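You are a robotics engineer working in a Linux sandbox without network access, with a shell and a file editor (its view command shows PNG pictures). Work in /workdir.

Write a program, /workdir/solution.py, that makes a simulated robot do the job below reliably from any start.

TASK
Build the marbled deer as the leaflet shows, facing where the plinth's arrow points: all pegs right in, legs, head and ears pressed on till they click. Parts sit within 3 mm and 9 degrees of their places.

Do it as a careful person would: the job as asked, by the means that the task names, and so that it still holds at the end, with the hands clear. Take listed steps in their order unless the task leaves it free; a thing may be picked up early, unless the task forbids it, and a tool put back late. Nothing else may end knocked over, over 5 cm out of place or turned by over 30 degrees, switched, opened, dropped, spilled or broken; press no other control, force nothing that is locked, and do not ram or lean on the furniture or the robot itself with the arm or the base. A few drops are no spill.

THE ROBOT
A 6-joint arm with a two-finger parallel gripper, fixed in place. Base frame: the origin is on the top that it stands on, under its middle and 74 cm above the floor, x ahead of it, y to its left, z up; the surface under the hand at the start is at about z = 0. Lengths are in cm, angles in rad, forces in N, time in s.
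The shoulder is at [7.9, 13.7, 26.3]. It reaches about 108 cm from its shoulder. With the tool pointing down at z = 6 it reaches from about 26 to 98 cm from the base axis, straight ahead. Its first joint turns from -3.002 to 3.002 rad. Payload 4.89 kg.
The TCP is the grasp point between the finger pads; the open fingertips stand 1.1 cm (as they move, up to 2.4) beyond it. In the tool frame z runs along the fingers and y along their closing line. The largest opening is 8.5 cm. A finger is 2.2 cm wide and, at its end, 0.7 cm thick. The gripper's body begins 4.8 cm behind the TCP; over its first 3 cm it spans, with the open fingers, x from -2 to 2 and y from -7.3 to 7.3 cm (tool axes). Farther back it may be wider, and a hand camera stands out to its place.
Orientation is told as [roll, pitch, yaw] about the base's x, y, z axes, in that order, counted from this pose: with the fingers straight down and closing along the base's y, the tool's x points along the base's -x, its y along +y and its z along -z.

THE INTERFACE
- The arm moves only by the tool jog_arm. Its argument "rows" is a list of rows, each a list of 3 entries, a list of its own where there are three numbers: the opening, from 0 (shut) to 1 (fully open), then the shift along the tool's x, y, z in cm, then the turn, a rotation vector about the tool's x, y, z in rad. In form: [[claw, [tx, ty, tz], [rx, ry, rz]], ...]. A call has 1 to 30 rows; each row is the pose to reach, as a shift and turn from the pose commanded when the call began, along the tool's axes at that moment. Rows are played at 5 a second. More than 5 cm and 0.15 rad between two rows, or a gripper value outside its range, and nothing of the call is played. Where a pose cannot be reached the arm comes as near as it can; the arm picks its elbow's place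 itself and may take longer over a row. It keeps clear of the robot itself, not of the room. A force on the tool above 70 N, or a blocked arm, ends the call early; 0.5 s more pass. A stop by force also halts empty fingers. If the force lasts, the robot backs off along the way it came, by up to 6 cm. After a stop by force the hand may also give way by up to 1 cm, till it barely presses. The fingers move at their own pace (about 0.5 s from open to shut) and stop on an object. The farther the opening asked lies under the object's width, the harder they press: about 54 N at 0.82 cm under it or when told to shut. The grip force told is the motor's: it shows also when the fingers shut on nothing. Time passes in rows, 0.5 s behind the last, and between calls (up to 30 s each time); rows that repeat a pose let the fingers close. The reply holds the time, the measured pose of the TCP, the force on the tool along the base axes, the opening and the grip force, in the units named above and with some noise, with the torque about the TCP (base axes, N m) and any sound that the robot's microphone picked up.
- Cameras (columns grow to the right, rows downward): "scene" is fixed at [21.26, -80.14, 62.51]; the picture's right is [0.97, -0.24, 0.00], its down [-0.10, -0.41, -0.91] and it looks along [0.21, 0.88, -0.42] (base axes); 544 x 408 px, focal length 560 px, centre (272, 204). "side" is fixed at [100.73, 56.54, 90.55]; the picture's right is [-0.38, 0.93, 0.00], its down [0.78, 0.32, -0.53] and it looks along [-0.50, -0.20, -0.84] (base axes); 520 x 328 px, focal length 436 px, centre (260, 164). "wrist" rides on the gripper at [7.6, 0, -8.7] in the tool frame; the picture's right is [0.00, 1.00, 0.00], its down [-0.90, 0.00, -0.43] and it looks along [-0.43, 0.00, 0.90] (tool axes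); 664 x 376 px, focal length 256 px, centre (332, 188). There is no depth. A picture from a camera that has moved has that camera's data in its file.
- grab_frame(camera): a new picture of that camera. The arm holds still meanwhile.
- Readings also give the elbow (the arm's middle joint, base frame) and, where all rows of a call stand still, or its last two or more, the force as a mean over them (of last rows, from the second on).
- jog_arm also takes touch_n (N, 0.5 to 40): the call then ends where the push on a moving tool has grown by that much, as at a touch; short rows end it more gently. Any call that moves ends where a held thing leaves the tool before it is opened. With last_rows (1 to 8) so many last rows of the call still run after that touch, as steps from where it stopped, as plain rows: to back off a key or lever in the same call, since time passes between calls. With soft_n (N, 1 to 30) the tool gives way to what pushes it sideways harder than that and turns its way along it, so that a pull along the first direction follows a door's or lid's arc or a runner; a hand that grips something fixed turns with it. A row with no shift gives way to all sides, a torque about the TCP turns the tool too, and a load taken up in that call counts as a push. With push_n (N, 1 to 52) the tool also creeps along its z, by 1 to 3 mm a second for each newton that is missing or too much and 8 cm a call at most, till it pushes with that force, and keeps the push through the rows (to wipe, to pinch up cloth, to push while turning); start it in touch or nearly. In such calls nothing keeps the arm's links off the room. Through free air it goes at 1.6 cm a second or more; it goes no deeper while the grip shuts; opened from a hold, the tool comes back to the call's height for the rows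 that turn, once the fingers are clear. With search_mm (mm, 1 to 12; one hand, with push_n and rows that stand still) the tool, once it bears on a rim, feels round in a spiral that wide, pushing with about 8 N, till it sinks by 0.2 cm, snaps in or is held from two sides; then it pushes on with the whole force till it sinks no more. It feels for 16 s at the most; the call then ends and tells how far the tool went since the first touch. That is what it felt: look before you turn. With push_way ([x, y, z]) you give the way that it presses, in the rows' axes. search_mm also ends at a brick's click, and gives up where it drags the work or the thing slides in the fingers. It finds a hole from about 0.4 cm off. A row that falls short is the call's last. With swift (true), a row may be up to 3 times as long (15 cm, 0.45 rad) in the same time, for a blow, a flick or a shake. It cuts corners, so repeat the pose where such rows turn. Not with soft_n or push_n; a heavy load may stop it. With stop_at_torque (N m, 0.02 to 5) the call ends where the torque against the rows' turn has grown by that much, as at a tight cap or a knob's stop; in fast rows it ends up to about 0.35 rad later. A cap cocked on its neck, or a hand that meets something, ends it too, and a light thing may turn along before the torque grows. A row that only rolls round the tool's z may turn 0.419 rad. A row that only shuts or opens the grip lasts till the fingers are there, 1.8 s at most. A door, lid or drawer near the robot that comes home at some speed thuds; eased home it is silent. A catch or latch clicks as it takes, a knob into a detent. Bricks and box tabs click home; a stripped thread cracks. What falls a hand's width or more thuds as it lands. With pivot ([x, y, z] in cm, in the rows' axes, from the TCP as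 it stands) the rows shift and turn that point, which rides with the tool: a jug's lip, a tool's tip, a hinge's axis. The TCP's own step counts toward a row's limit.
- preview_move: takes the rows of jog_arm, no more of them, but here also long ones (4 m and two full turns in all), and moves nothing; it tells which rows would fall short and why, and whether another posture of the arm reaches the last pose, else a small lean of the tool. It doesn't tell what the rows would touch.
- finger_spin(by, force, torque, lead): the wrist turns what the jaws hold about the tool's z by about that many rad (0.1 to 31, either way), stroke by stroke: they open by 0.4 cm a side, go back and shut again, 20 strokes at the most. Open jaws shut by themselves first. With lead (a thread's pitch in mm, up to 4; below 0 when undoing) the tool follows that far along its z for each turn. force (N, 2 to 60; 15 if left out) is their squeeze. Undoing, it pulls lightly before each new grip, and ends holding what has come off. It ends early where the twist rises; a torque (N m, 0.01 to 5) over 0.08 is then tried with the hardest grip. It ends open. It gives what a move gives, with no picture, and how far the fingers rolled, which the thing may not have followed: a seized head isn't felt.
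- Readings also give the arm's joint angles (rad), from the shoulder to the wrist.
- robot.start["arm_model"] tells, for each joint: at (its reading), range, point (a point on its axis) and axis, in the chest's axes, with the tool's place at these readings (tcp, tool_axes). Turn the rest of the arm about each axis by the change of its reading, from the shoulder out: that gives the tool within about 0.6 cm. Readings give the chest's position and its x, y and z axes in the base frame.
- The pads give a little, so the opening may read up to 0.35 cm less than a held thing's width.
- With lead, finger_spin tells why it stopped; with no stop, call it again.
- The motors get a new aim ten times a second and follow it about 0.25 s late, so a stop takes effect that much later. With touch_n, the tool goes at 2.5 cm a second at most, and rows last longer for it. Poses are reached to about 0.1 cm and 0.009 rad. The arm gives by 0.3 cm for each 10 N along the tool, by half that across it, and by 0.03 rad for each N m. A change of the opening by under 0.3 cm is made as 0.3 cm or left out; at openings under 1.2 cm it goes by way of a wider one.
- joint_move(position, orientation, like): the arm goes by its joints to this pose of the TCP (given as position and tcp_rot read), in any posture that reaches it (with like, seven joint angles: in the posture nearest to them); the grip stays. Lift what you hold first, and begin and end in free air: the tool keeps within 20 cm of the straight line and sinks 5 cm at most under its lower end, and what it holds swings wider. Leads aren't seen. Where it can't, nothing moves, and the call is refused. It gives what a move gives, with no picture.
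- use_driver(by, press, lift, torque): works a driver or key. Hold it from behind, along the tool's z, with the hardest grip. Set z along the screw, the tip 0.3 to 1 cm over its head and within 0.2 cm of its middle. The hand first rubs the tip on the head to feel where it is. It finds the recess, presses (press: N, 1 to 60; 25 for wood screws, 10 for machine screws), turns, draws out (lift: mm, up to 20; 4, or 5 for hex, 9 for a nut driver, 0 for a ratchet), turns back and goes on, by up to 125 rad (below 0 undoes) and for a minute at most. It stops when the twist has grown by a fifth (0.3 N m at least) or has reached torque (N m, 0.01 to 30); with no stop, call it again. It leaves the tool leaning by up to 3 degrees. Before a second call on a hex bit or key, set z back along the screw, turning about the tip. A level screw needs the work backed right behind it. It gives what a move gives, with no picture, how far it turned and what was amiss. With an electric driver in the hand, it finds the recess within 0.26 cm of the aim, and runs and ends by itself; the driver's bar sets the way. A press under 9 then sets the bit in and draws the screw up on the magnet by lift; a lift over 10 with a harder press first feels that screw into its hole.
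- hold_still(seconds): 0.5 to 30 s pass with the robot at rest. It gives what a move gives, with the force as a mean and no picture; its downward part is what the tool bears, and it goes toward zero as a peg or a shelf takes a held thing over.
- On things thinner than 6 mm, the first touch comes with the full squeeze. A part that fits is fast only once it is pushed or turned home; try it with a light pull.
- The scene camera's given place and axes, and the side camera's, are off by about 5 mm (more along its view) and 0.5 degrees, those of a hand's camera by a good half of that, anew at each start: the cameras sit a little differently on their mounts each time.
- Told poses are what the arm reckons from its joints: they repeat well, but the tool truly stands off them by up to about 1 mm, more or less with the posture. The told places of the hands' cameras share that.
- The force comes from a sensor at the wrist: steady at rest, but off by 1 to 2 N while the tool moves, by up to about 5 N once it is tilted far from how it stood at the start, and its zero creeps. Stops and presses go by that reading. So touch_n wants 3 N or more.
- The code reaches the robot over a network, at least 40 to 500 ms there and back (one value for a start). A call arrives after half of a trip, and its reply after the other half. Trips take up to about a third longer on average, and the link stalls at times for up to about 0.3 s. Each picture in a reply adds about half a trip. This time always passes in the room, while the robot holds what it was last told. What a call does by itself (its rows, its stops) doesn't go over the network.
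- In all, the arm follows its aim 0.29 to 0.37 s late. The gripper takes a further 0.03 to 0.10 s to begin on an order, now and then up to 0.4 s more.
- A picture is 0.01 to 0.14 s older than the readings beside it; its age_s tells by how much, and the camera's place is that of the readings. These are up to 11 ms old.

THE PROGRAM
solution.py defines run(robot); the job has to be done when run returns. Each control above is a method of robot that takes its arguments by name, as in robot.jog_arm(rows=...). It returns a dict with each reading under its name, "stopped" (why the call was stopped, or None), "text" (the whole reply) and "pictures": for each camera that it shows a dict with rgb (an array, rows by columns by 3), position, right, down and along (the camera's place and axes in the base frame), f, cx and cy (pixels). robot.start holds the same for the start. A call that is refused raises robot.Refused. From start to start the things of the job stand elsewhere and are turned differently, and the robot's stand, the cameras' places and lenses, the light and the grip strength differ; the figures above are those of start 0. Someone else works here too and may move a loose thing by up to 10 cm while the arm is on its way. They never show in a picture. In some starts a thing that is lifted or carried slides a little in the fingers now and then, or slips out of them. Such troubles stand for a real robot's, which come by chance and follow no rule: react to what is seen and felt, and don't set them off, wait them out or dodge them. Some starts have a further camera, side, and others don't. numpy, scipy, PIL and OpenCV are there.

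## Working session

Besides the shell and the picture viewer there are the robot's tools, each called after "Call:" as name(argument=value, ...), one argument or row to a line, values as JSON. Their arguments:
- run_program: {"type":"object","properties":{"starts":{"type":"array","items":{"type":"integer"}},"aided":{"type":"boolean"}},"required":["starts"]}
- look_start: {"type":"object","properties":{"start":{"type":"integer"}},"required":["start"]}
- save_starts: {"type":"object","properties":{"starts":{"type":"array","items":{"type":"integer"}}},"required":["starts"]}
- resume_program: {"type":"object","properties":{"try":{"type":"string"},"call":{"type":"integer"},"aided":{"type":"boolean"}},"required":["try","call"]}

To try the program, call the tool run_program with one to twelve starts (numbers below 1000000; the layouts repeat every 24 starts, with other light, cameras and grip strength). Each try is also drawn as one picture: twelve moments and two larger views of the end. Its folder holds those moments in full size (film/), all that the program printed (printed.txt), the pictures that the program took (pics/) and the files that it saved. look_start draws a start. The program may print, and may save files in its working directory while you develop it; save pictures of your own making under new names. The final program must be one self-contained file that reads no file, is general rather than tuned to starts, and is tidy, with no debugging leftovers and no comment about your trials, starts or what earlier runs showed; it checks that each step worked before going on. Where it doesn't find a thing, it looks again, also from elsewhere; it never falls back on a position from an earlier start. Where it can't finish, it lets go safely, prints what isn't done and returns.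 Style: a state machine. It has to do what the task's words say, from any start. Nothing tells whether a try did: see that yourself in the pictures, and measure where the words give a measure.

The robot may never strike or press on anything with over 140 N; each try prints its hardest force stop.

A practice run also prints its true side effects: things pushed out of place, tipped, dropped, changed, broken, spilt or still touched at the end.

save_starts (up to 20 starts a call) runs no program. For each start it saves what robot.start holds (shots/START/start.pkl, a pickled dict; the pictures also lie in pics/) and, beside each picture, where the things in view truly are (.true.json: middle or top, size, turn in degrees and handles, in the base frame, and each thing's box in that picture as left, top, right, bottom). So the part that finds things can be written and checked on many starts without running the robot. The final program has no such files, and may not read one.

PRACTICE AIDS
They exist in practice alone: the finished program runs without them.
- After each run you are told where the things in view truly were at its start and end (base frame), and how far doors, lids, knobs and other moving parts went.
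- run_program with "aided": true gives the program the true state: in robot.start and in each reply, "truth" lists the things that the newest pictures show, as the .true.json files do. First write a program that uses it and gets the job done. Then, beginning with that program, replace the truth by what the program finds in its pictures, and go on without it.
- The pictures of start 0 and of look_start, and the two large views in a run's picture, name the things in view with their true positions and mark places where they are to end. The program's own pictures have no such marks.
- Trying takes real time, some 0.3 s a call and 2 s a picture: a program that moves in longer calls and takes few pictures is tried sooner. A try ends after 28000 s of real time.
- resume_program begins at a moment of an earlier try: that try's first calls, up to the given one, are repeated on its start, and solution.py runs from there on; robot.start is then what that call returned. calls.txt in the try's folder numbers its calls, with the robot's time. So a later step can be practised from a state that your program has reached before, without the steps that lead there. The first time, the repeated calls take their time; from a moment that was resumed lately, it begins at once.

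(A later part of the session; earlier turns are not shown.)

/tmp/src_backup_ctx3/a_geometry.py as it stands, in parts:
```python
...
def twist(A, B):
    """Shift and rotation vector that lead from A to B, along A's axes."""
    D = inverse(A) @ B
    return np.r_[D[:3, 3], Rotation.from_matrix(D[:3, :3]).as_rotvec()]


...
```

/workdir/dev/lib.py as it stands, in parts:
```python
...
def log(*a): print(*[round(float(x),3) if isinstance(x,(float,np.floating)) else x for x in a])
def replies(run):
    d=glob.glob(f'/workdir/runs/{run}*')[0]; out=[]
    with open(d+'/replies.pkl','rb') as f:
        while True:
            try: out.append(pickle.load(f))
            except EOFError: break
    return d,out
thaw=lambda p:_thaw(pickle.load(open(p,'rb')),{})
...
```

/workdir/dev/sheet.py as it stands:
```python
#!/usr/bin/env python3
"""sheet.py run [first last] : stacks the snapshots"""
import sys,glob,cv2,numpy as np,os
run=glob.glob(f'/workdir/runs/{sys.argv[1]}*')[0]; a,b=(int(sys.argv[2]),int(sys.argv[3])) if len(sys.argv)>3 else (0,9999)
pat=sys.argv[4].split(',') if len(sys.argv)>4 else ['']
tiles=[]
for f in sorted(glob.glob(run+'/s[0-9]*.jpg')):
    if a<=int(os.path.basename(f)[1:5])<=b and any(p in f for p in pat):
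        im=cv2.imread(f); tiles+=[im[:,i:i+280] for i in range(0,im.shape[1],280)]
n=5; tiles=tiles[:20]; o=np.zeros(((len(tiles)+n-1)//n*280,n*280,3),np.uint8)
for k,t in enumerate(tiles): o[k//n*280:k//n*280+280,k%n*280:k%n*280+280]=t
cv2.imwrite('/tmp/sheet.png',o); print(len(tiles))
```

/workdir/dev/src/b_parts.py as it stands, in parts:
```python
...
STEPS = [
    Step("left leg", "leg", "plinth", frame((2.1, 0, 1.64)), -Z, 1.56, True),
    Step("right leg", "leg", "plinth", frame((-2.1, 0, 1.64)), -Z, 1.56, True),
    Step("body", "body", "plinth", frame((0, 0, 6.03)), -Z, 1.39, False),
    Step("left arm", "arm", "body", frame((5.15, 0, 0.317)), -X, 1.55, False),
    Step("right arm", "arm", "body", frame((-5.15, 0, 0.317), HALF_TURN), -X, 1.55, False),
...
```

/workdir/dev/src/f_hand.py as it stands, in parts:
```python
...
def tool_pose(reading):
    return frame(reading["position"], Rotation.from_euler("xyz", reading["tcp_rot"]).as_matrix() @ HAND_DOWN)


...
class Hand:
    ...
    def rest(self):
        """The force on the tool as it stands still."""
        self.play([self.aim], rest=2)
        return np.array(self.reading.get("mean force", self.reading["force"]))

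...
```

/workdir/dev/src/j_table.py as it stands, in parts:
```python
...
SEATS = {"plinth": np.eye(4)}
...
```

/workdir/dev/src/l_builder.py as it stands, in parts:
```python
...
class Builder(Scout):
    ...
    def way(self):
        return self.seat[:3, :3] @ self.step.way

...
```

```bash
cd /workdir; python3 dev/sheet.py 020_start75 990 1076 inhand,seat,check; grep -E "^\[(100[0-9]|101[0-5])\]" runs/020_start75/calls.log | cut -c1-190; grep -n -i "muzzle" runs/015_start1/log.txt | head; ls runs | head -20 | tr '\n' ' '
```

```text
20
[1001] t=2351.8 jog_arm 1  p=[24.43, 52.64, 17.32] F=[2.4, 0.2, -0.9] M=[0.05, 0.32, 0.05] w=3.56 g=46.8  
[1002] t=2353.1 jog_arm 3  p=[24.45, 52.65, 17.34] F=[2.19, 0.16, -0.83] M=[0.05, 0.26, 0.04] w=3.56 g=47.0  
[1003] t=2356.6 jog_arm 25 {'touch_n': 4} p=[23.65, 52.92, 17.46] F=[2.3, 0.4, -0.4] M=[0.03, 0.23, 0.03] w=3.56 g=46.9 stopped in row 15: the force on the tool changed by as much  
[1004] t=2357.9 jog_arm 3  p=[23.69, 52.92, 17.43] F=[2.74, 0.11, 0.95] M=[0.03, 0.25, 0.03] w=3.56 g=46.9  
[1005] t=2358.8 jog_arm 1  p=[23.69, 52.92, 17.43] F=[3.1, 0.0, 1.4] M=[0.07, 0.26, 0.02] w=3.56 g=47.0  
[1006] t=2360.9 jog_arm 14 {'touch_n': 6} p=[23.47, 52.97, 17.55] F=[2.9, -0.1, 1.7] M=[0.04, 0.22, 0.03] w=3.56 g=46.5 stopped in row 8: the force on the tool changed by as much a 
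[1007] t=2362.2 jog_arm 3  p=[23.51, 52.96, 17.51] F=[2.61, 0.06, 1.83] M=[0.0, 0.18, 0.04] w=3.56 g=47.1  
[1008] t=2363.1 jog_arm 1  p=[23.51, 52.96, 17.51] F=[2.5, -0.2, 1.6] M=[0.06, 0.2, 0.02] w=3.56 g=47.1  
[1009] t=2365.3 jog_arm 12 {'touch_n': 8} p=[23.35, 53.03, 17.65] F=[3.6, -0.7, 1.3] M=[0.06, 0.32, 0.04] w=3.56 g=47.0 stopped in row 8: the force on the tool changed by as much a 
[1010] t=2366.6 jog_arm 3  p=[23.4, 52.99, 17.54] F=[3.95, 0.15, 2.9] M=[0.01, 0.37, 0.05] w=3.56 g=46.9  
[1011] t=2367.5 jog_arm 1  p=[23.39, 52.98, 17.55] F=[4.3, 1.1, 1.6] M=[-0.02, 0.3, 0.03] w=3.56 g=46.8  
[1012] t=2370.4 jog_arm 11 {'touch_n': 10} p=[22.88, 53.23, 17.64] F=[10.6, -4.0, 3.6] M=[0.07, 0.35, 0.06] w=3.56 g=46.7  
[1013] t=2371.7 jog_arm 3  p=[22.64, 53.33, 17.52] F=[8.07, -2.56, 3.19] M=[-0.02, 0.25, 0.07] w=3.56 g=47.1  
[1014] t=2374.2 jog_arm 6  p=[22.55, 53.29, 17.47] F=[2.47, 0.75, -0.43] M=[-0.06, 0.33, 0.08] w=4.4 g=0.0  
[1015] t=2375.3 jog_arm 2  p=[22.55, 53.29, 17.47] F=[2.34, 1.03, -1.38] M=[-0.06, 0.3, 0.08] w=4.4 g=0.2  
99:[518] ===== muzzle 503
100:[522] inspect muzzle 0.969 [ 0.059  0.07  -0.033 -0.001 -0.    -0.011]
117:[557] CHECK muzzle 0.231 [-0.029 -0.046 -0.185 -0.012  0.017  0.   ] [0.081 0.082 0.04  0.063 0.052 0.046]
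002_start1 004_start4 005_start4 006_start4 007_start14 008_start4 009_start4 010_start4 011_start4 012_start1 012_start14 013_start1 014_start24 014_start25 014_start26 014_start27 014_start28 014_start29 014_start30 014_start31 
```

View /tmp/sheet.png

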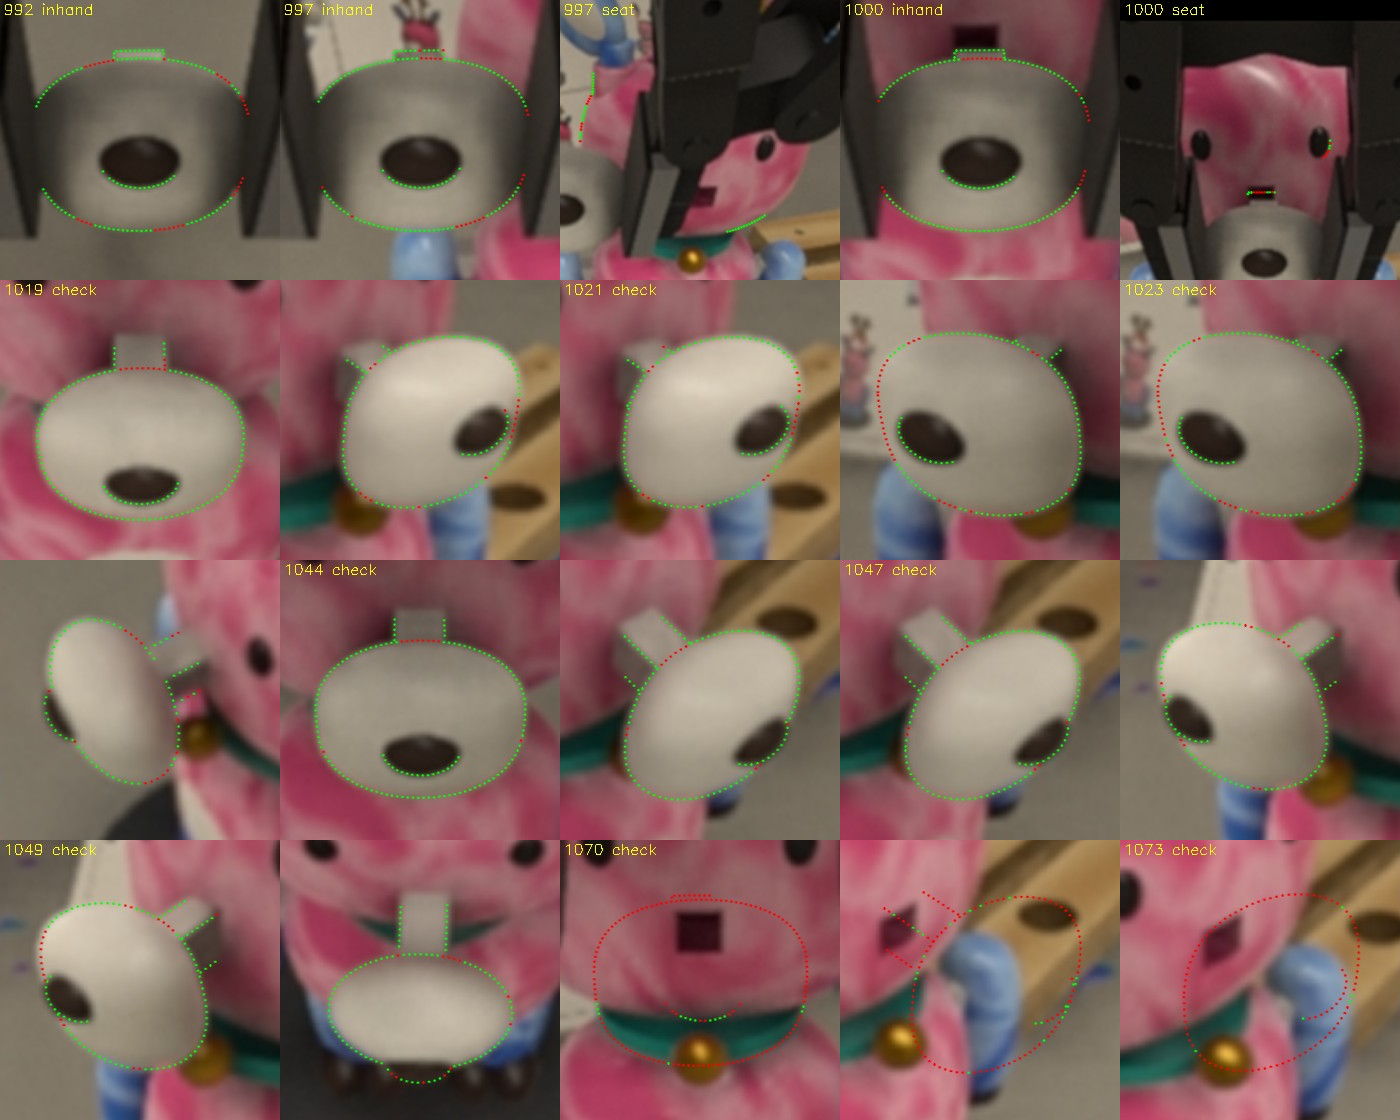

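```bash
cd /workdir; ls runs/016_start1 | head -30 | tr '\n' ' '; sed -n 99,118p runs/015_start1/log.txt | cut -c1-200; cat runs/016_start1/log.txt | cut -c1-200 | head -40; cat runs/016_start1/calls.log | cut -c1-220 | head -40; ls dev
```

```text
calls.log calls.txt film film.png log.txt pics printed.txt replies.pkl solution.py [518] ===== muzzle 503
[522] inspect muzzle 0.969 [ 0.059  0.07  -0.033 -0.001 -0.    -0.011]
[522] direct 10 [np.float64(0.8236741137510066)]
[524] grasp 3.588 [0.  0.  1.2] [1. 0. 0.] [ 0.     0.342 -0.94 ] [-0.     0.94   0.342]
[525] before grip 0.968 1.0 [-0.025 -0.015  0.018 -0.001 -0.001  0.005]
[530] gripped 3.51 3.588
[537] in hand 0.924 [ 0.003 -0.039  0.001 -0.042  0.004  0.004] [0.037 0.012 0.05  0.023 0.026 0.008]
[537] deer 0.64 [-0.044 -0.055 -0.003 -0.004  0.002  0.   ]
[537] onto 0.937 [ 0.008  0.022  0.013  0.004  0.    -0.002] [0.014 0.012 0.025 0.004 0.004 0.003]
[540] in hand 0.947 [ 0.008 -0.002 -0.01   0.    -0.004  0.   ] [0.031 0.01  0.043 0.023 0.02  0.007]
[540] deer 0.601 [-0.012  0.002  0.021 -0.     0.     0.001]
[540] onto 0.911 [ 0.001  0.018 -0.019  0.003  0.001 -0.004] [0.011 0.01  0.02  0.003 0.003 0.002]
[544] touch True 1.07 [ 0.403 -1.335  2.761]
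[546] touch True 0.746 [ 0.42  -2.044  4.171]
[548] touch True 0.581 [0.007 0.41  0.3  ]
[549] in hand 0.723 [-0.003  0.032  0.02   0.024  0.006 -0.004] [0.048 0.012 0.063 0.031 0.036 0.015]
[549] seated 0.599
[557] deer 0.718 [-0.033  0.031 -0.028  0.001  0.003  0.004]
[557] CHECK muzzle 0.231 [-0.029 -0.046 -0.185 -0.012  0.017  0.   ] [0.081 0.082 0.04  0.063 0.052 0.046]
[1] start [27.83, 62.53, 17.72] [-0.45, -0.86, -1.13] [('plinth', [22.4, 62.4, 1.6], 0), ('muzzle', [26.4, 62.5, 16.1], 4), ('head', [22.5, 62.5, 16.9], 0)]
[3] 2 [27.43, 62.55, 17.73] [0.08, -1.01, -0.36] [('plinth', [22.4, 62.4, 1.6], 0), ('muzzle', [26.0, 62.5, 16.1], 4), ('head', [22.4, 62.5, 16.9], 0)]
[5] 3 [27.33, 62.53, 17.71] [1.17, -1.33, 0.55] [('plinth', [22.4, 62.4, 1.6], 0), ('muzzle', [25.9, 62.5, 16.1], 4), ('head', [22.4, 62.5, 16.9], 0)]
[7] 5 [27.17, 62.55, 17.76] [3.16, -1.39, 2.07] [('plinth', [22.4, 62.4, 1.6], 0), ('muzzle', [25.8, 62.5, 16.2], 3), ('head', [22.2, 62.5, 16.9], 0)]
[9] 8 [26.93, 62.53, 17.86] [4.59, -0.82, 3.17] [('plinth', [22.4, 62.4, 1.6], 0), ('muzzle', [25.5, 62.5, 16.2], 3), ('head', [22.0, 62.5, 17.0], 1)]
[2] t=1036.5 jog_arm 6 {'push_n': 2, 'push_way': [0.93, -0.01, 0.38]} p=[27.43, 62.55, 17.73] F=[0.08, -1.01, -0.36] M=[0.18, 0.13, -0.06] w=3.51 g=46.3  
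[4] t=1038.7 jog_arm 6 {'push_n': 3, 'push_way': [0.93, -0.01, 0.38]} p=[27.33, 62.53, 17.71] F=[1.17, -1.33, 0.55] M=[0.15, 0.09, -0.05] w=3.51 g=45.6  
[6] t=1040.7 jog_arm 6 {'push_n': 5, 'push_way': [0.93, -0.01, 0.38]} p=[27.17, 62.55, 17.76] F=[3.16, -1.39, 2.07] M=[0.19, -0.01, -0.04] w=3.51 g=46.5  
[8] t=1042.8 jog_arm 6 {'push_n': 8, 'push_way': [0.93, -0.01, 0.38]} p=[26.93, 62.53, 17.86] F=[4.59, -0.82, 3.17] M=[0.13, -0.14, 0.0] w=3.51 g=46.1  
base.py
build.py
devkit.py
ed.py
fitshape.py
lib.py
main_aided.py
main_collect.py
main_dev.py
main_survey.py
main_x.py
objs.pkl
old_builder.py
params.pkl
shapes0.py
sheet.py
show.py
src
t.py
t2.py
t3.py
tri.py
```

```bash
cd /workdir; cat > dev/lateral.py <<'E'
exec(open('/workdir/dev/lib.py').read())
import re
rows=[]
for run in sys.argv[1:]:
  for d in sorted(glob.glob(f'/workdir/runs/{run}*')):
    _,R=replies(os.path.basename(d)); R={r[0]:r for r in R}
    ks=sorted(glob.glob(d+'/k*.pkl'))
    if not ks: continue
    P=thaw(ks[-1]).table.plinth
    L=open(d+'/log.txt').read().split('\n'); name=None; grp=[]
    for l in L+['[0] ===== end end']:
        m=re.match(r'\[(\d+)\] (.*)',l)
        if not m: continue
        n,t=int(m[1]),m[2]
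        if t.startswith('touch '): grp.append((n,t)); continue
        if t.startswith('   !'): continue
        if grp:
            st=[s for s in STEPS if s.name==name][0]; way=(P@SEATS[name])[:3,:3]@st.way
            a,b=tool_pose(R[grp[0][0]-2][3]),tool_pose(R[grp[-1][0]][3])
            dF=np.array(R[grp[-1][0]][3].get('mean force'))-np.array(R[grp[0][0]-2][3].get('mean force'))
            e=(b-a)[:3,3]; e-=way*(e@way); dF-=way*(dF@way)
            short=float(grp[-1][1].split()[2]); first=float(grp[0][1].split()[2])
            if short<st.depth-0.5: rows.append((name,os.path.basename(d)[-7:],e@a[:3,:3],dF@a[:3,:3],way@a[:3,:3],twist(a,b)[3:],len(grp),first-st.depth,short))
            grp=[]
        if t.startswith('====='): name=' '.join(t.split()[1:-1])
np.set_printoptions(precision=2,formatter={'float':lambda x:f'{x:5.2f}'})
for r in sorted(rows,key=lambda r:(r[0].split()[-1],r[1])): print(f'{r[0]:12s}',r[1],'e',r[2],'F',r[3],'way',r[4],'n',r[6],f'{r[7]:.2f} {r[8]:.2f}')
E
python3 dev/lateral.py 020 018
```

```text
Traceback (most recent call last):
  File "/workdir/dev/lateral.py", line 20, in <module>
    dF=np.array(R[grp[-1][0]][3].get('mean force'))-np.array(R[grp[0][0]-2][3].get('mean force'))
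       ~~~~~~~~~~~~~~~~~~~~~~~~~~~~~~~~~~~~~~~~~~~~^~~~~~~~~~~~~~~~~~~~~~~~~~~~~~~~~~~~~~~~~~~~~~
TypeError: unsupported operand type(s) for -: 'float' and 'NoneType'
```

```bash
cd /workdir; python3 dev/lateral.py 020
```

```text
Traceback (most recent call last):
  File "/workdir/dev/lateral.py", line 20, in <module>
    dF=np.array(R[grp[-1][0]][3].get('mean force'))-np.array(R[grp[0][0]-2][3].get('mean force'))
       ~~~~~~~~~~~~~~~~~~~~~~~~~~~~~~~~~~~~~~~~~~~~^~~~~~~~~~~~~~~~~~~~~~~~~~~~~~~~~~~~~~~~~~~~~~
TypeError: unsupported operand type(s) for -: 'float' and 'NoneType'
```

```bash
cd /workdir; sed -i "s/dF=np.array(R\[grp\[-1\]\[0\]\]\[3\].get('mean force'))-np.array(R\[grp\[0\]\[0\]-2\]\[3\].get('mean force'))/mf=lambda r:np.array(r.get('mean force',r['force'])); dF=mf(R[grp[-1][0]][3])-mf(R[grp[0][0]-2][3])/" dev/lateral.py; python3 dev/lateral.py 020
```

```text
left antler  start57 e [ 0.15  0.01  0.09] F [ 1.22  1.14  0.66] way [-0.50  0.04  0.86] n 3 -0.07 -0.07
right antler start57 e [-0.00 -0.00 -0.00] F [ 0.13 -0.18  0.00] way [-0.01  0.01  1.00] n 1 -1.20 0.00
left antler  start75 e [-0.03 -0.01  0.02] F [-0.29 -0.16  0.20] way [ 0.57  0.02  0.82] n 1 -1.19 0.01
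right antler start75 e [ 0.02  0.04  0.00] F [ 0.59  0.87  0.01] way [-0.01 -0.00  1.00] n 1 -1.32 -0.12
left arm     start48 e [ 0.00  0.01 -0.00] F [ 0.01 -0.24  0.59] way [ 1.00 -0.01 -0.01] n 1 -1.56 -0.01
right arm    start48 e [ 0.00 -0.04 -0.02] F [-0.02 -0.28  0.09] way [-0.98  0.01 -0.20] n 1 -1.52 0.03
left arm     start50 e [ 0.00  0.04  0.04] F [ 0.00  0.23  0.30] way [ 1.00  0.00 -0.01] n 1 -1.59 -0.04
right arm    start50 e [-0.01  0.00 -0.02] F [-0.20 -0.00 -0.25] way [-0.77 -0.01  0.64] n 1 -1.65 -0.10
left arm     start57 e [-0.00 -0.04  0.02] F [ 0.01  1.00  0.30] way [-1.00  0.02 -0.01] n 1 -1.46 0.09
right arm    start57 e [-0.00  0.02  0.02] F [ 0.02  0.01 -0.10] way [ 0.98  0.01  0.19] n 1 -1.69 -0.14
left arm     start69 e [-0.00 -0.05 -0.02] F [ 0.02 -0.03 -0.98] way [-1.00  0.02 -0.03] n 1 -1.46 0.09
right arm    start69 e [-0.01  0.01 -0.03] F [ 0.18 -0.29  0.93] way [ 0.98  0.00 -0.19] n 1 -1.66 -0.10
left arm     start71 e [ 0.00  0.05 -0.05] F [-0.00 -0.35  0.17] way [-1.00  0.00 -0.01] n 1 -1.58 -0.03
right arm    start71 e [ 0.00 -0.03 -0.03] F [ 0.06  0.11 -1.79] way [-1.00  0.01 -0.03] n 2 -0.09 -0.02
left arm     start75 e [ 0.00 -0.01 -0.00] F [-0.01  0.10  0.48] way [ 1.00  0.02  0.01] n 1 -1.61 -0.06
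right arm    start75 e [ 0.02 -0.02  0.03] F [-0.23 -0.59 -0.38] way [-0.86  0.01  0.51] n 1 -1.64 -0.09
body         start48 e [ 0.00  0.06  0.00] F [ 0.07 -0.65 -0.00] way [ 0.02 -0.00  1.00] n 1 -1.49 -0.10
body         start50 e [ 0.06  0.05 -0.00] F [ 0.78  1.05 -0.03] way [ 0.03  0.01  1.00] n 2 -0.15 0.01
body         start57 e [ 0.08 -0.01 -0.00] F [ 2.43  1.36 -0.02] way [ 0.00  0.01  1.00] n 6 0.04 0.12
body         start69 e [-0.01  0.10 -0.00] F [ 1.43  0.25 -0.00] way [ 0.00  0.01  1.00] n 3 -0.05 0.08
body         start71 e [ 0.01 -0.02  0.00] F [-0.07 -0.14  0.00] way [ 0.00  0.01  1.00] n 1 -1.40 -0.01
body         start75 e [ 0.04 -0.01  0.00] F [ 4.78  0.38  0.10] way [-0.02  0.01  1.00] n 6 -1.24 0.14
collar       start48 e [ 0.04  0.01 -0.01] F [-0.14  0.01  0.03] way [ 0.18  0.00  0.98] n 1 -2.56 -0.06
collar       start50 e [-0.07  0.03 -0.00] F [-1.31  1.91 -0.01] way [-0.00  0.01  1.00] n 2 -0.14 -0.08
collar       start57 e [-0.01  0.02 -0.00] F [ 0.02 -0.22  0.00] way [-0.00  0.00  1.00] n 1 -2.60 -0.10
collar       start69 e [-0.01  0.01 -0.00] F [ 0.57  0.35 -0.00] way [ 0.00  0.00  1.00] n 1 -2.63 -0.13
collar       start71 e [-0.04 -0.02  0.00] F [-0.96  0.36 -0.00] way [-0.00  0.01  1.00] n 1 -2.54 -0.04
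collar       start75 e [-0.03  0.06  0.00] F [-1.55  2.32  0.01] way [ 0.00 -0.00  1.00] n 2 -0.21 -0.12
left ear     start48 e [-0.07  0.02  0.03] F [ 0.29 -0.19 -0.02] way [ 0.48  0.65  0.59] n 1 -1.00 0.13
left ear     start57 e [ 0.28 -0.32 -0.08] F [ 0.46 -0.52 -0.30] way [-0.75 -0.67  0.01] n 5 0.18 -0.26
right ear    start57 e [-0.01 -0.02  0.03] F [-0.11  0.47 -0.46] way [ 0.49  0.67  0.57] n 1 -0.95 0.18
left ear     start75 e [ 0.01  0.00  0.01] F [-0.71  0.71  0.22] way [-0.47 -0.65  0.60] n 1 -1.07 0.06
right ear    start75 e [ 0.01 -0.05 -0.09] F [ 0.15 -0.03 -0.24] way [ 0.63 -0.63  0.46] n 1 -1.03 0.10
head         start48 e [-0.01  0.06  0.00] F [ 0.34  0.40 -0.06] way [ 0.18 -0.00  0.98] n 6 -0.42 0.59
head         start50 e [-0.03  0.06  0.00] F [-0.22 -0.10  0.00] way [ 0.01  0.00  1.00] n 6 -0.40 0.94
head         start57 e [-0.00  0.05 -0.00] F [ 0.24 -0.13  0.09] way [-0.34 -0.00  0.94] n 6 -0.47 0.52
head         start69 e [ 0.00 -0.03 -0.00] F [-0.21  0.84  0.01] way [-0.00 -0.01  1.00] n 6 -0.34 0.66
head         start71 e [ 0.00  0.08 -0.00] F [ 0.20 -0.07 -0.04] way [ 0.18  0.00  0.98] n 6 -0.33 1.07
head         start75 e [ 0.12  0.02  0.02] F [ 0.12  0.44  0.02] way [-0.17 -0.01  0.98] n 6 -0.47 0.54
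left leg     start48 e [ 0.00 -0.04  0.00] F [ 0.46  0.03  0.52] way [-0.76  0.04  0.65] n 1 -1.45 0.11
right leg    start48 e [-0.02  0.08  0.01] F [-0.31  0.40  0.26] way [ 0.64  0.01  0.76] n 2 -0.16 0.08
left leg     start50 e [-0.02  0.05  0.00] F [ 0.09  0.65 -0.01] way [ 0.03  0.01  1.00] n 2 -0.19 0.08
right leg    start50 e [ 0.04  0.09  0.07] F [ 0.87  1.26  1.51] way [-0.86 -0.02  0.51] n 3 -0.02 0.23
left leg     start57 e [ 0.07 -0.01 -0.00] F [ 0.34 -0.26 -0.00] way [ 0.00 -0.01  1.00] n 3 -0.07 0.14
right leg    start57 e [ 0.01 -0.02 -0.01] F [ 0.20 -0.21 -0.16] way [ 0.64  0.02  0.77] n 1 -1.36 0.20
left leg     start69 e [ 0.12  0.05  0.00] F [ 2.93  0.58 -0.01] way [ 0.00 -0.01  1.00] n 4 -0.12 0.07
right leg    start69 e [-0.01 -0.00 -0.01] F [ 0.08  0.52  0.08] way [-0.64 -0.02  0.77] n 1 -1.41 0.15
left leg     start71 e [-0.00  0.01 -0.00] F [ 0.20  0.16  0.23] way [-0.77  0.03  0.64] n 1 -1.48 0.08
right leg    start71 e [ 0.02 -0.03 -0.01] F [-0.47 -0.26  0.39] way [ 0.64  0.01  0.77] n 1 -1.39 0.17
left leg     start75 e [ 0.01  0.02  0.01] F [-0.34 -0.30 -0.67] way [-0.90  0.02  0.44] n 1 -1.26 0.30
right leg    start75 e [ 0.12 -0.12  0.14] F [ 0.60  0.60  0.70] way [-0.75 -0.02  0.66] n 5 0.08 0.14
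muzzle       start75 e [-0.06 -0.11 -0.17] F [-1.34  0.87 -3.78] way [-0.94  0.02  0.34] n 4 -0.54 -0.22
muzzle       start75 e [-0.18 -0.08 -0.32] F [-3.77  0.16 -6.62] way [-0.87  0.01  0.49] n 3 -0.55 -0.07
muzzle       start75 e [-0.15 -0.04 -0.22] F [-2.88  0.57 -4.14] way [-0.82 -0.00  0.57] n 3 -0.52 -0.13
tail         start48 e [ 0.02  0.03 -0.34] F [-0.06 -0.44  1.05] way [ 1.00 -0.00  0.06] n 5 -0.12 -0.38
tail         start50 e [ 0.01  0.05 -0.15] F [ 0.13  2.33 -2.34] way [ 1.00  0.02  0.08] n 4 -0.12 -0.09
tail         start57 e [ 0.01 -0.02 -0.08] F [ 0.15 -1.41 -1.82] way [ 1.00  0.00  0.08] n 3 -0.98 -0.11
tail         start69 e [ 0.00 -0.02  0.01] F [-0.07 -0.20 -0.44] way [-0.99  0.03  0.15] n 1 -1.71 -0.16
tail         start71 e [ 0.00  0.05 -0.03] F [-0.01  0.60  0.06] way [ 1.00  0.00  0.09] n 2 -0.11 -0.02
tail         start75 e [ 0.01  0.02 -0.08] F [ 0.10  2.97 -1.23] way [ 0.99  0.01  0.11] n 3 -0.17 -0.08
```

```bash
cd /workdir; cat > dev/inhand.py <<'E'
import sys,glob,re
rows=[]
for run in sys.argv[1:]:
  for d in sorted(glob.glob(f'/workdir/runs/{run}*')):
    cur=None
    for l in open(d+'/log.txt'):
        t=l.strip().split(' ',1)[-1]
        if t.startswith('====='): name=t.split()[-2]
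        if t.startswith('grasp'):
            cur=[name,d[-2:],re.sub(r'\s+',' ',t[t.index('line'):t.index('lean')]).replace('line','').replace('along','').replace('-0. ','0 ').replace('0. ','0 '),[]]; rows.append(cur)
        if t.startswith('in hand') and cur: cur[3].append([float(x) for x in re.findall(r'-?\d+\.\d*',t)])
for r in sorted(rows,key=lambda r:(r[0],r[2])):
    if len(r[3])>=2:
        f=r[3][0]; rest=[sum(x[i] for x in r[3][1:3]) for i in range(1,7)]
        print(f'{r[0]:7s}{r[1]} {r[2]:38s} {f[0]:.2f}',' '.join(f'{100*x:4.0f}' for x in f[1:]),' |',' '.join(f'{100*x:4.0f}' for x in rest))
E
python3 dev/inhand.py 020
```

```text
antler 57  [0 -1. -0.]  [ 0 0 -1.]               0.64    7    1    2    1   -1   -1  |    0    2   -1    0   -0    1
antler 75  [0 -1. -0.]  [ 0 0 -1.]               0.67    0    3    4   -0    1    1  |   -1    1    0    0   -0    0
antler 57  [0 -1. -0.]  [ 0.5 0 -0.9]            0.72   -2    1   -1   -2   -4    3  |   -2    1   -2   -2    5   -3
antler 57  [0 1. 0.]  [ 0 0 -1.]                 0.71    1    2    6    0    1   -1  |   -1    1    2    1   -0    1
antler 75  [0 1. 0.]  [ 0 0 -1.]                 0.72    0    1    1    0    2    3  |   -5    1    6    0   -1    0
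antler 75  [0 1. 0.]  [ 0.5 0 -0.9]              0.75    4    2    8   -1    2    1  |    3    2    0    1    5    0
arm    71  [-1. 0 -0.]  [ 0 -0.9 -0.5]           0.83   -8    2   -4   -0    0   -0  |    2    1   -1   -0   -0    1
arm    57  [0 -1. -0.]  [ 0 0 -1.]               0.87    3    4    5    0   -0    0  |    8    1   -8   -0   -1   -0
arm    69  [0 -1. -0.]  [ 0 0 -1.]               0.97   -4    5    1   -0   -2   -0  |    4    0   -5    0   -1   -0
arm    71  [0 -1. -0.]  [ 0 0 -1.]               0.91   -1    2   -5   -1   -1   -1  |    1    2   -3    1   -0    2
arm    71  [0 -1. -0.]  [ 0 0 -1.]               0.95   -9    3   -2   -0   -0   -2  |    6   -0   -6    0   -2    0
arm    48  [0 -1. -0.]  [ 0.2 0 -1. ]            0.96    5    3   -2    1   -2    1  |    3    1   -2    0   -1    0
arm    75  [0 -1. -0.]  [-0.5 0 -0.9]            0.93    4    5    5    0   -2   -1  |   -6    1    0    1    4   -0
arm    50  [0 -1. -0.]  [-0.6 0 -0.8]            0.96   -5    6    1   -1   -2   -1  |   -3   -0    2   -0    2    1
arm    75  [0 0 -1.]  [-0.8 -0.6 0 ]             0.93    3    1   -8    5    1    0  |   -1    2   -3    1    2    0
arm    48  [0 1. 0.]  [ 0 0 -1.]                 0.94   -1    2    2   -1    0    1  |   -1    1   -0    0    0   -0
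arm    50  [0 1. 0.]  [ 0 0 -1.]                 0.96    1    4   -0   -1   -1    1  |   -2    1    3   -0    0    0
arm    75  [0 1. 0.]  [ 0 0 -1.]                 0.85   -5    4   -2    1   -2    0  |   -7    0    7    0    1   -0
arm    69  [0 1. 0.]  [ 0.2 0 -1. ]              0.96   -4    4    3    0   -0    1  |    2    1    1    0    2   -0
arm    57  [0 1. 0.]  [-0.2 0 -1. ]              0.92   -3    1   -2    1   -1    1  |   -1    2   -4   -0   -0   -1
body   57  [0 -1. -0.]  [ 0 0 -1.]               0.82   -4    0    1   -1    1   -1  |    3    1   -3   -1   -0   -1
body   69  [0 -1. -0.]  [ 0 0 -1.]               0.98   -1    0   -2   -1   -0   -1  |    1    0   -1   -0    0   -1
body   50  [0 1. 0.]  [ 0 0 -1.]                 0.94   -9    0    2   -1    1   -3  |   -9    0   -4    1    2    4
body   75  [0 1. 0.]  [ 0 0 -1.]                 0.91   -2    0    3   -1   -1   -3  |    6   -0   15    1   -1    4
body   48  [1. 0 0.]  [ 0 0 -1.]                 0.91   -8    0    4   -0    0   -0  |   -6   -0    6    0    1   -1
body   71  [1. 0 0.]  [ 0 0 -1.]                 0.91   -8   -1    2   -0    1   -0  |   -0   -1    1   -0    0    0
collar 48  [-0.6 0.8 0 ]  [ 0.1 0.1 -1. ]        0.94   -1    2    0   -0    0   -0  |    2    0   -2    0    0    1
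collar 50  [-1. 0 -0.]  [ 0 0 -1.]               0.88    1    5   -0   -0   -1    1  |    1    0    1    0    1   11
collar 69  [-1. 0 -0.]  [ 0 0 -1.]               0.88   -3    5    2   -0   -0    0  |   -2    0    3   -0   -0   -0
collar 71  [-1. 0 -0.]  [ 0 0 -1.]               0.86   -1    2   -1   -0   -0    0  |   -2    0    2    0   -0   -0
collar 75  [-1. 0 -0.]  [ 0 0 -1.]               0.95   -4    5    0    0   -0    0  |   -4   -1    5   -0   -1    0
collar 57  [1. 0 0.]  [ 0 0 -1.]                 0.88   -2    3   -4    0   -0    0  |   -1    0   -0    0   -0   -0
ear    57  [ 0.5 0 -0.9]  [ 0.3 -0.9 0.2]        0.87   -4   -0   -6   -2   -0   -0  |   -0    1    0   -2    1   -2
ear    75  [ 0.7 0.2 -0.7]  [ 0.3 -1. 0 ]        0.88    6    4    4    1    2    8  |   -4    1    0    2   -2   -0
ear    48  [ 0.7 0.2 -0.7]  [-0.3 -0.8 -0.6]     0.98    4    1    3   -0   -4    0  |   -0    1   -1    2    6    1
ear    48  [-0.7 -0.2 0.7]  [ 0.1 -1. -0.1]      0.97   -2    4    2    0   -2    1  |   -0    0    1   -1    0    0
ear    57  [-0.7 -0.2 0.7]  [ 0.3 -1. 0 ]        0.95   -6    2   -0   -2   -1    3  |    3   -1    1   -2   -2   -1
ear    69  [-0.7 -0.2 0.7]  [ 0.3 -1. 0 ]        0.93    2    5    2    0   -3   -2  |   -2    1    3   -4   -1   -1
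ear    75  [-0.7 -0.2 0.7]  [-0.3 -0.8 -0.6]     0.81   -7    4   -3   -1   -1    0  |   -1    2   -1    0    3   -0
ear    57  [-0.7 0 -0.7]  [ 0.5 0.6 -0.6]        0.96   10    3    0    1    1   -0  |    3   -2   -1    2    5    1
ear    57  [-0.7 0.2 -0.7]  [0 -1. -0.3]         0.93   -2    2    0    2   -1   -0  |   -0   -1    1    0   -1   -1
ear    75  [0.7 0.2 0.7]  [ 0.6 -0.6 -0.5]       0.94   10    4   11    3    4    2  |    0    0    3    2   -2    2
head   69  [0 -1. -0.]  [ 0 0 -1.]               0.86    0    6    2    1    0   -0  |    2    2   -2   -1    0    0
head   50  [0 0.3 -1. ]  [-0.6 -0.7 -0.2]        0.86   -2    7    5   -3   10    3  |   -1   -1    4   -2   -1   -2
head   50  [0 0.5 -0.9]  [ 0.2 -0.9 -0.5]        0.82   -5    4    6   -2    1    1  |   -1    3   -3   -2    2    2
head   50  [0 1. 0.]  [ 0 0 -1.]                 0.87   -0    3   -2    0    0    0  |    2    0   -2   -0   -0    0
head   48  [0 1. 0.]  [ 0.2 0 -1. ]              0.96   -3    1    3    0    0    0  |    0   -0    0    0    0    0
head   71  [0 1. 0.]  [ 0.2 0 -1. ]              0.89   -6    2    1   -0    0    1  |   -0   -1    0    0   -0    0
head   75  [0 1. 0.]  [-0.2 0 -1. ]              0.85    2    2   -2    0    0    0  |    2    1   -2    0    0   -0
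head   57  [0 1. 0.]  [-0.3 0 -0.9]              0.77   14    1    2   -0    0    0  |   -0   -0    1    0    0    0
leg    57  [0 -1. -0.]  [ 0 0 -1.]               0.94    5    3   -8    1    0    3  |    1    1   -1   -1   -0   -3
leg    69  [0 -1. -0.]  [ 0 0 -1.]               0.93    2    6   -5    1    0    2  |    1    1   -1   -1    0   -3
leg    48  [0 -1. -0.]  [-0.6 0 -0.8]            0.90    9    4   -0   -3   -0   -3  |   -2    1    4   -0    0    1
leg    57  [0 -1. -0.]  [-0.6 0 -0.8]            0.85   18    2   -0   -1   -2    3  |   -2    1   -1   -0    2   -0
leg    71  [0 -1. -0.]  [-0.6 0 -0.8]            0.94   12    4    5   -1   -0   -1  |   -1   -0    0   -2    0   -1
leg    69  [0 -1. -0.]  [-0.8 0 -0.6]            0.94    9    6    1   -0   -0   -2  |   -1    1    7    2    3    1
leg    50  [0 1. 0.]  [ 0 0 -1.]                 0.97    1    3   -3    0    0   -0  |   21    3   16   -0    3   -5
leg    69  [0 1. 0.]  [-0.6 0 -0.8]              0.81  -12    1    7    1   -0    2  |    3    3   -1   -0    1   -1
leg    48  [0 1. 0.]  [-0.8 0 -0.6]              0.94   -4   -0    8   -6    2   -1  |    0   -1   -1   -3   -0    4
leg    71  [0 1. 0.]  [-0.8 0 -0.6]              0.95  -11   -1    1   -3   -0   -1  |    4    1   -2   -1    1    1
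leg    75  [0 1. 0.]  [-0.8 0 -0.6]              0.86   -8    3    4    3    1    2  |    5    2   -4   -3    0    2
leg    50  [0 1. 0.]  [-0.9 0 -0.5]              0.95   -9    3   -3    1    0    0  |    6    1   -7   -2    0    1
leg    75  [0 1. 0.]  [-0.9 0 -0.5]              0.96   -2   -0   -7   -4    0   -1  |   10    1   15   -6   -6    4
muzzle 57  [-1. 0 -0.]  [ 0 0 -1.]               0.84   -3    4    8    1   -1   -0  |    0    1    2   -1    4    0
muzzle 57  [-1. 0 -0.]  [ 0 0 -1.]               0.84   -4    3    8    1   -0    0  |    1    1   -0   -1    2    0
muzzle 57  [-1. 0 -0.]  [ 0 0 -1.]               0.80   -1    4    2    2   -0   -0  |   -3    0    8   -1    2    0
muzzle 57  [-1. 0 -0.]  [ 0 0 -1.]               0.85   -6    4    7    1   -2   -0  |   -1    1    2   -1    4    0
muzzle 57  [-1. 0 -0.]  [ 0 0 -1.]               0.81   -5    4   10    1   -0   -0  |   -2    0    4    0    3    0
muzzle 57  [-1. 0 -0.]  [ 0 0 -1.]               0.83   -0    4   10    1   -1    0  |    0    1    2   -0    3    0
muzzle 75  [-1. 0 -0.]  [ 0 0.3 -0.9]            0.79   -7    2    1    2    0   -1  |   -2    2    1   -1   -0    1
muzzle 75  [-1. 0 -0.]  [0 0.9 0.3]              0.83    7    5   14   -1    0    1  |   -3    2    3    0    0   -2
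muzzle 75  [1. 0 0.]  [ 0 -0.2 -1. ]             0.80   -1    1   -8   -0    0    0  |    0   -1   -1   -6    6   -6
muzzle 75  [1. 0 0.]  [ 0 -0.6 -0.8]             0.77   -2    2    2    0    2    0  |   -1    1    1   -0   -4   -1
muzzle 75  [1. 0 0.]  [ 0 -0.8 -0.6]             0.70    0    2    4   -1    0    2  |   -4    1    4   -1   -0    2
muzzle 57  [1. 0 0.]  [ 0 0.2 -1. ]              0.78   -0    1   -2    0   -0    1  |    2    1   -1   -1   -1   -0
muzzle 57  [1. 0 0.]  [ 0 0.2 -1. ]              0.78   -1    1   -1    0   -0    0  |    2    2   -2    0   -1   -1
muzzle 57  [1. 0 0.]  [ 0 0.2 -1. ]              0.79   -1    1   -3    0   -1   -0  |    2    2   -2   -1   -1   -0
muzzle 57  [1. 0 0.]  [ 0 0.2 -1. ]              0.81    1    2   -1    1   -0    1  |    3    1   -4    0   -2   -1
muzzle 57  [1. 0 0.]  [ 0 0.2 -1. ]              0.84    1    2   -3    0   -1    1  |    1    1   -2    1   -1   -1
muzzle 57  [1. 0 0.]  [ 0 0.2 -1. ]              0.86    1    2   -0   -0   -0   -0  |    3    1   -3    0   -2   -1
muzzle 57  [1. 0 0.]  [ 0 0.3 -0.9]              0.89   10    2    5   -0    2    0  |   -0    0    0    1    1   -0
muzzle 75  [1. 0 0.]  [ 0 0.3 -0.9]              0.95   -1    3   -2    1    1    0  |   -4   -1   -1   -6   -3   -4
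muzzle 75  [1. 0 0.]  [ 0 0.3 -0.9]              0.94    0    3   -2    0    0    0  |    0    0    0    0   -1   -0
muzzle 75  [1. 0 0.]  [ 0 0.3 -0.9]              0.93   -3    2   -1   -0    1   -0  |   -1    0    1   -0   -3   -0
muzzle 75  [1. 0 0.]  [0 0.9 0.3]                0.87   -9    0   -2   -0   -3    1  |    4    1   -1    0    3   -1
tail   48  [-1. 0 -0.]  [ 0 -0.2 -1. ]           0.84    0    2    6    0   12    0  |   -2    1    5    0    0   -0
tail   50  [-1. 0 -0.]  [ 0 -0.2 -1. ]           0.90    4    4    2    1    7    1  |    0    1    6   -0    4   -1
tail   57  [-1. 0 -0.]  [ 0 -0.2 -1. ]           0.84    4    2    0   -1   11    1  |   -4    0    6    2   -2   -0
tail   71  [-1. 0 -0.]  [ 0 -0.2 -1. ]           0.79   -5    2    1   -1   12    1  |    1    0    2    1   -4    0
tail   75  [-1. 0 -0.]  [ 0 -0.2 -1. ]           0.83    1    3   -2   -0   -1    0  |   -3    1    5    0    8   -0
tail   69  [1. 0 0.]  [ 0 -0.2 -1. ]             0.88   -1    4    6    0   -1   -3  |    1    2   -1   -0   -1    1
```

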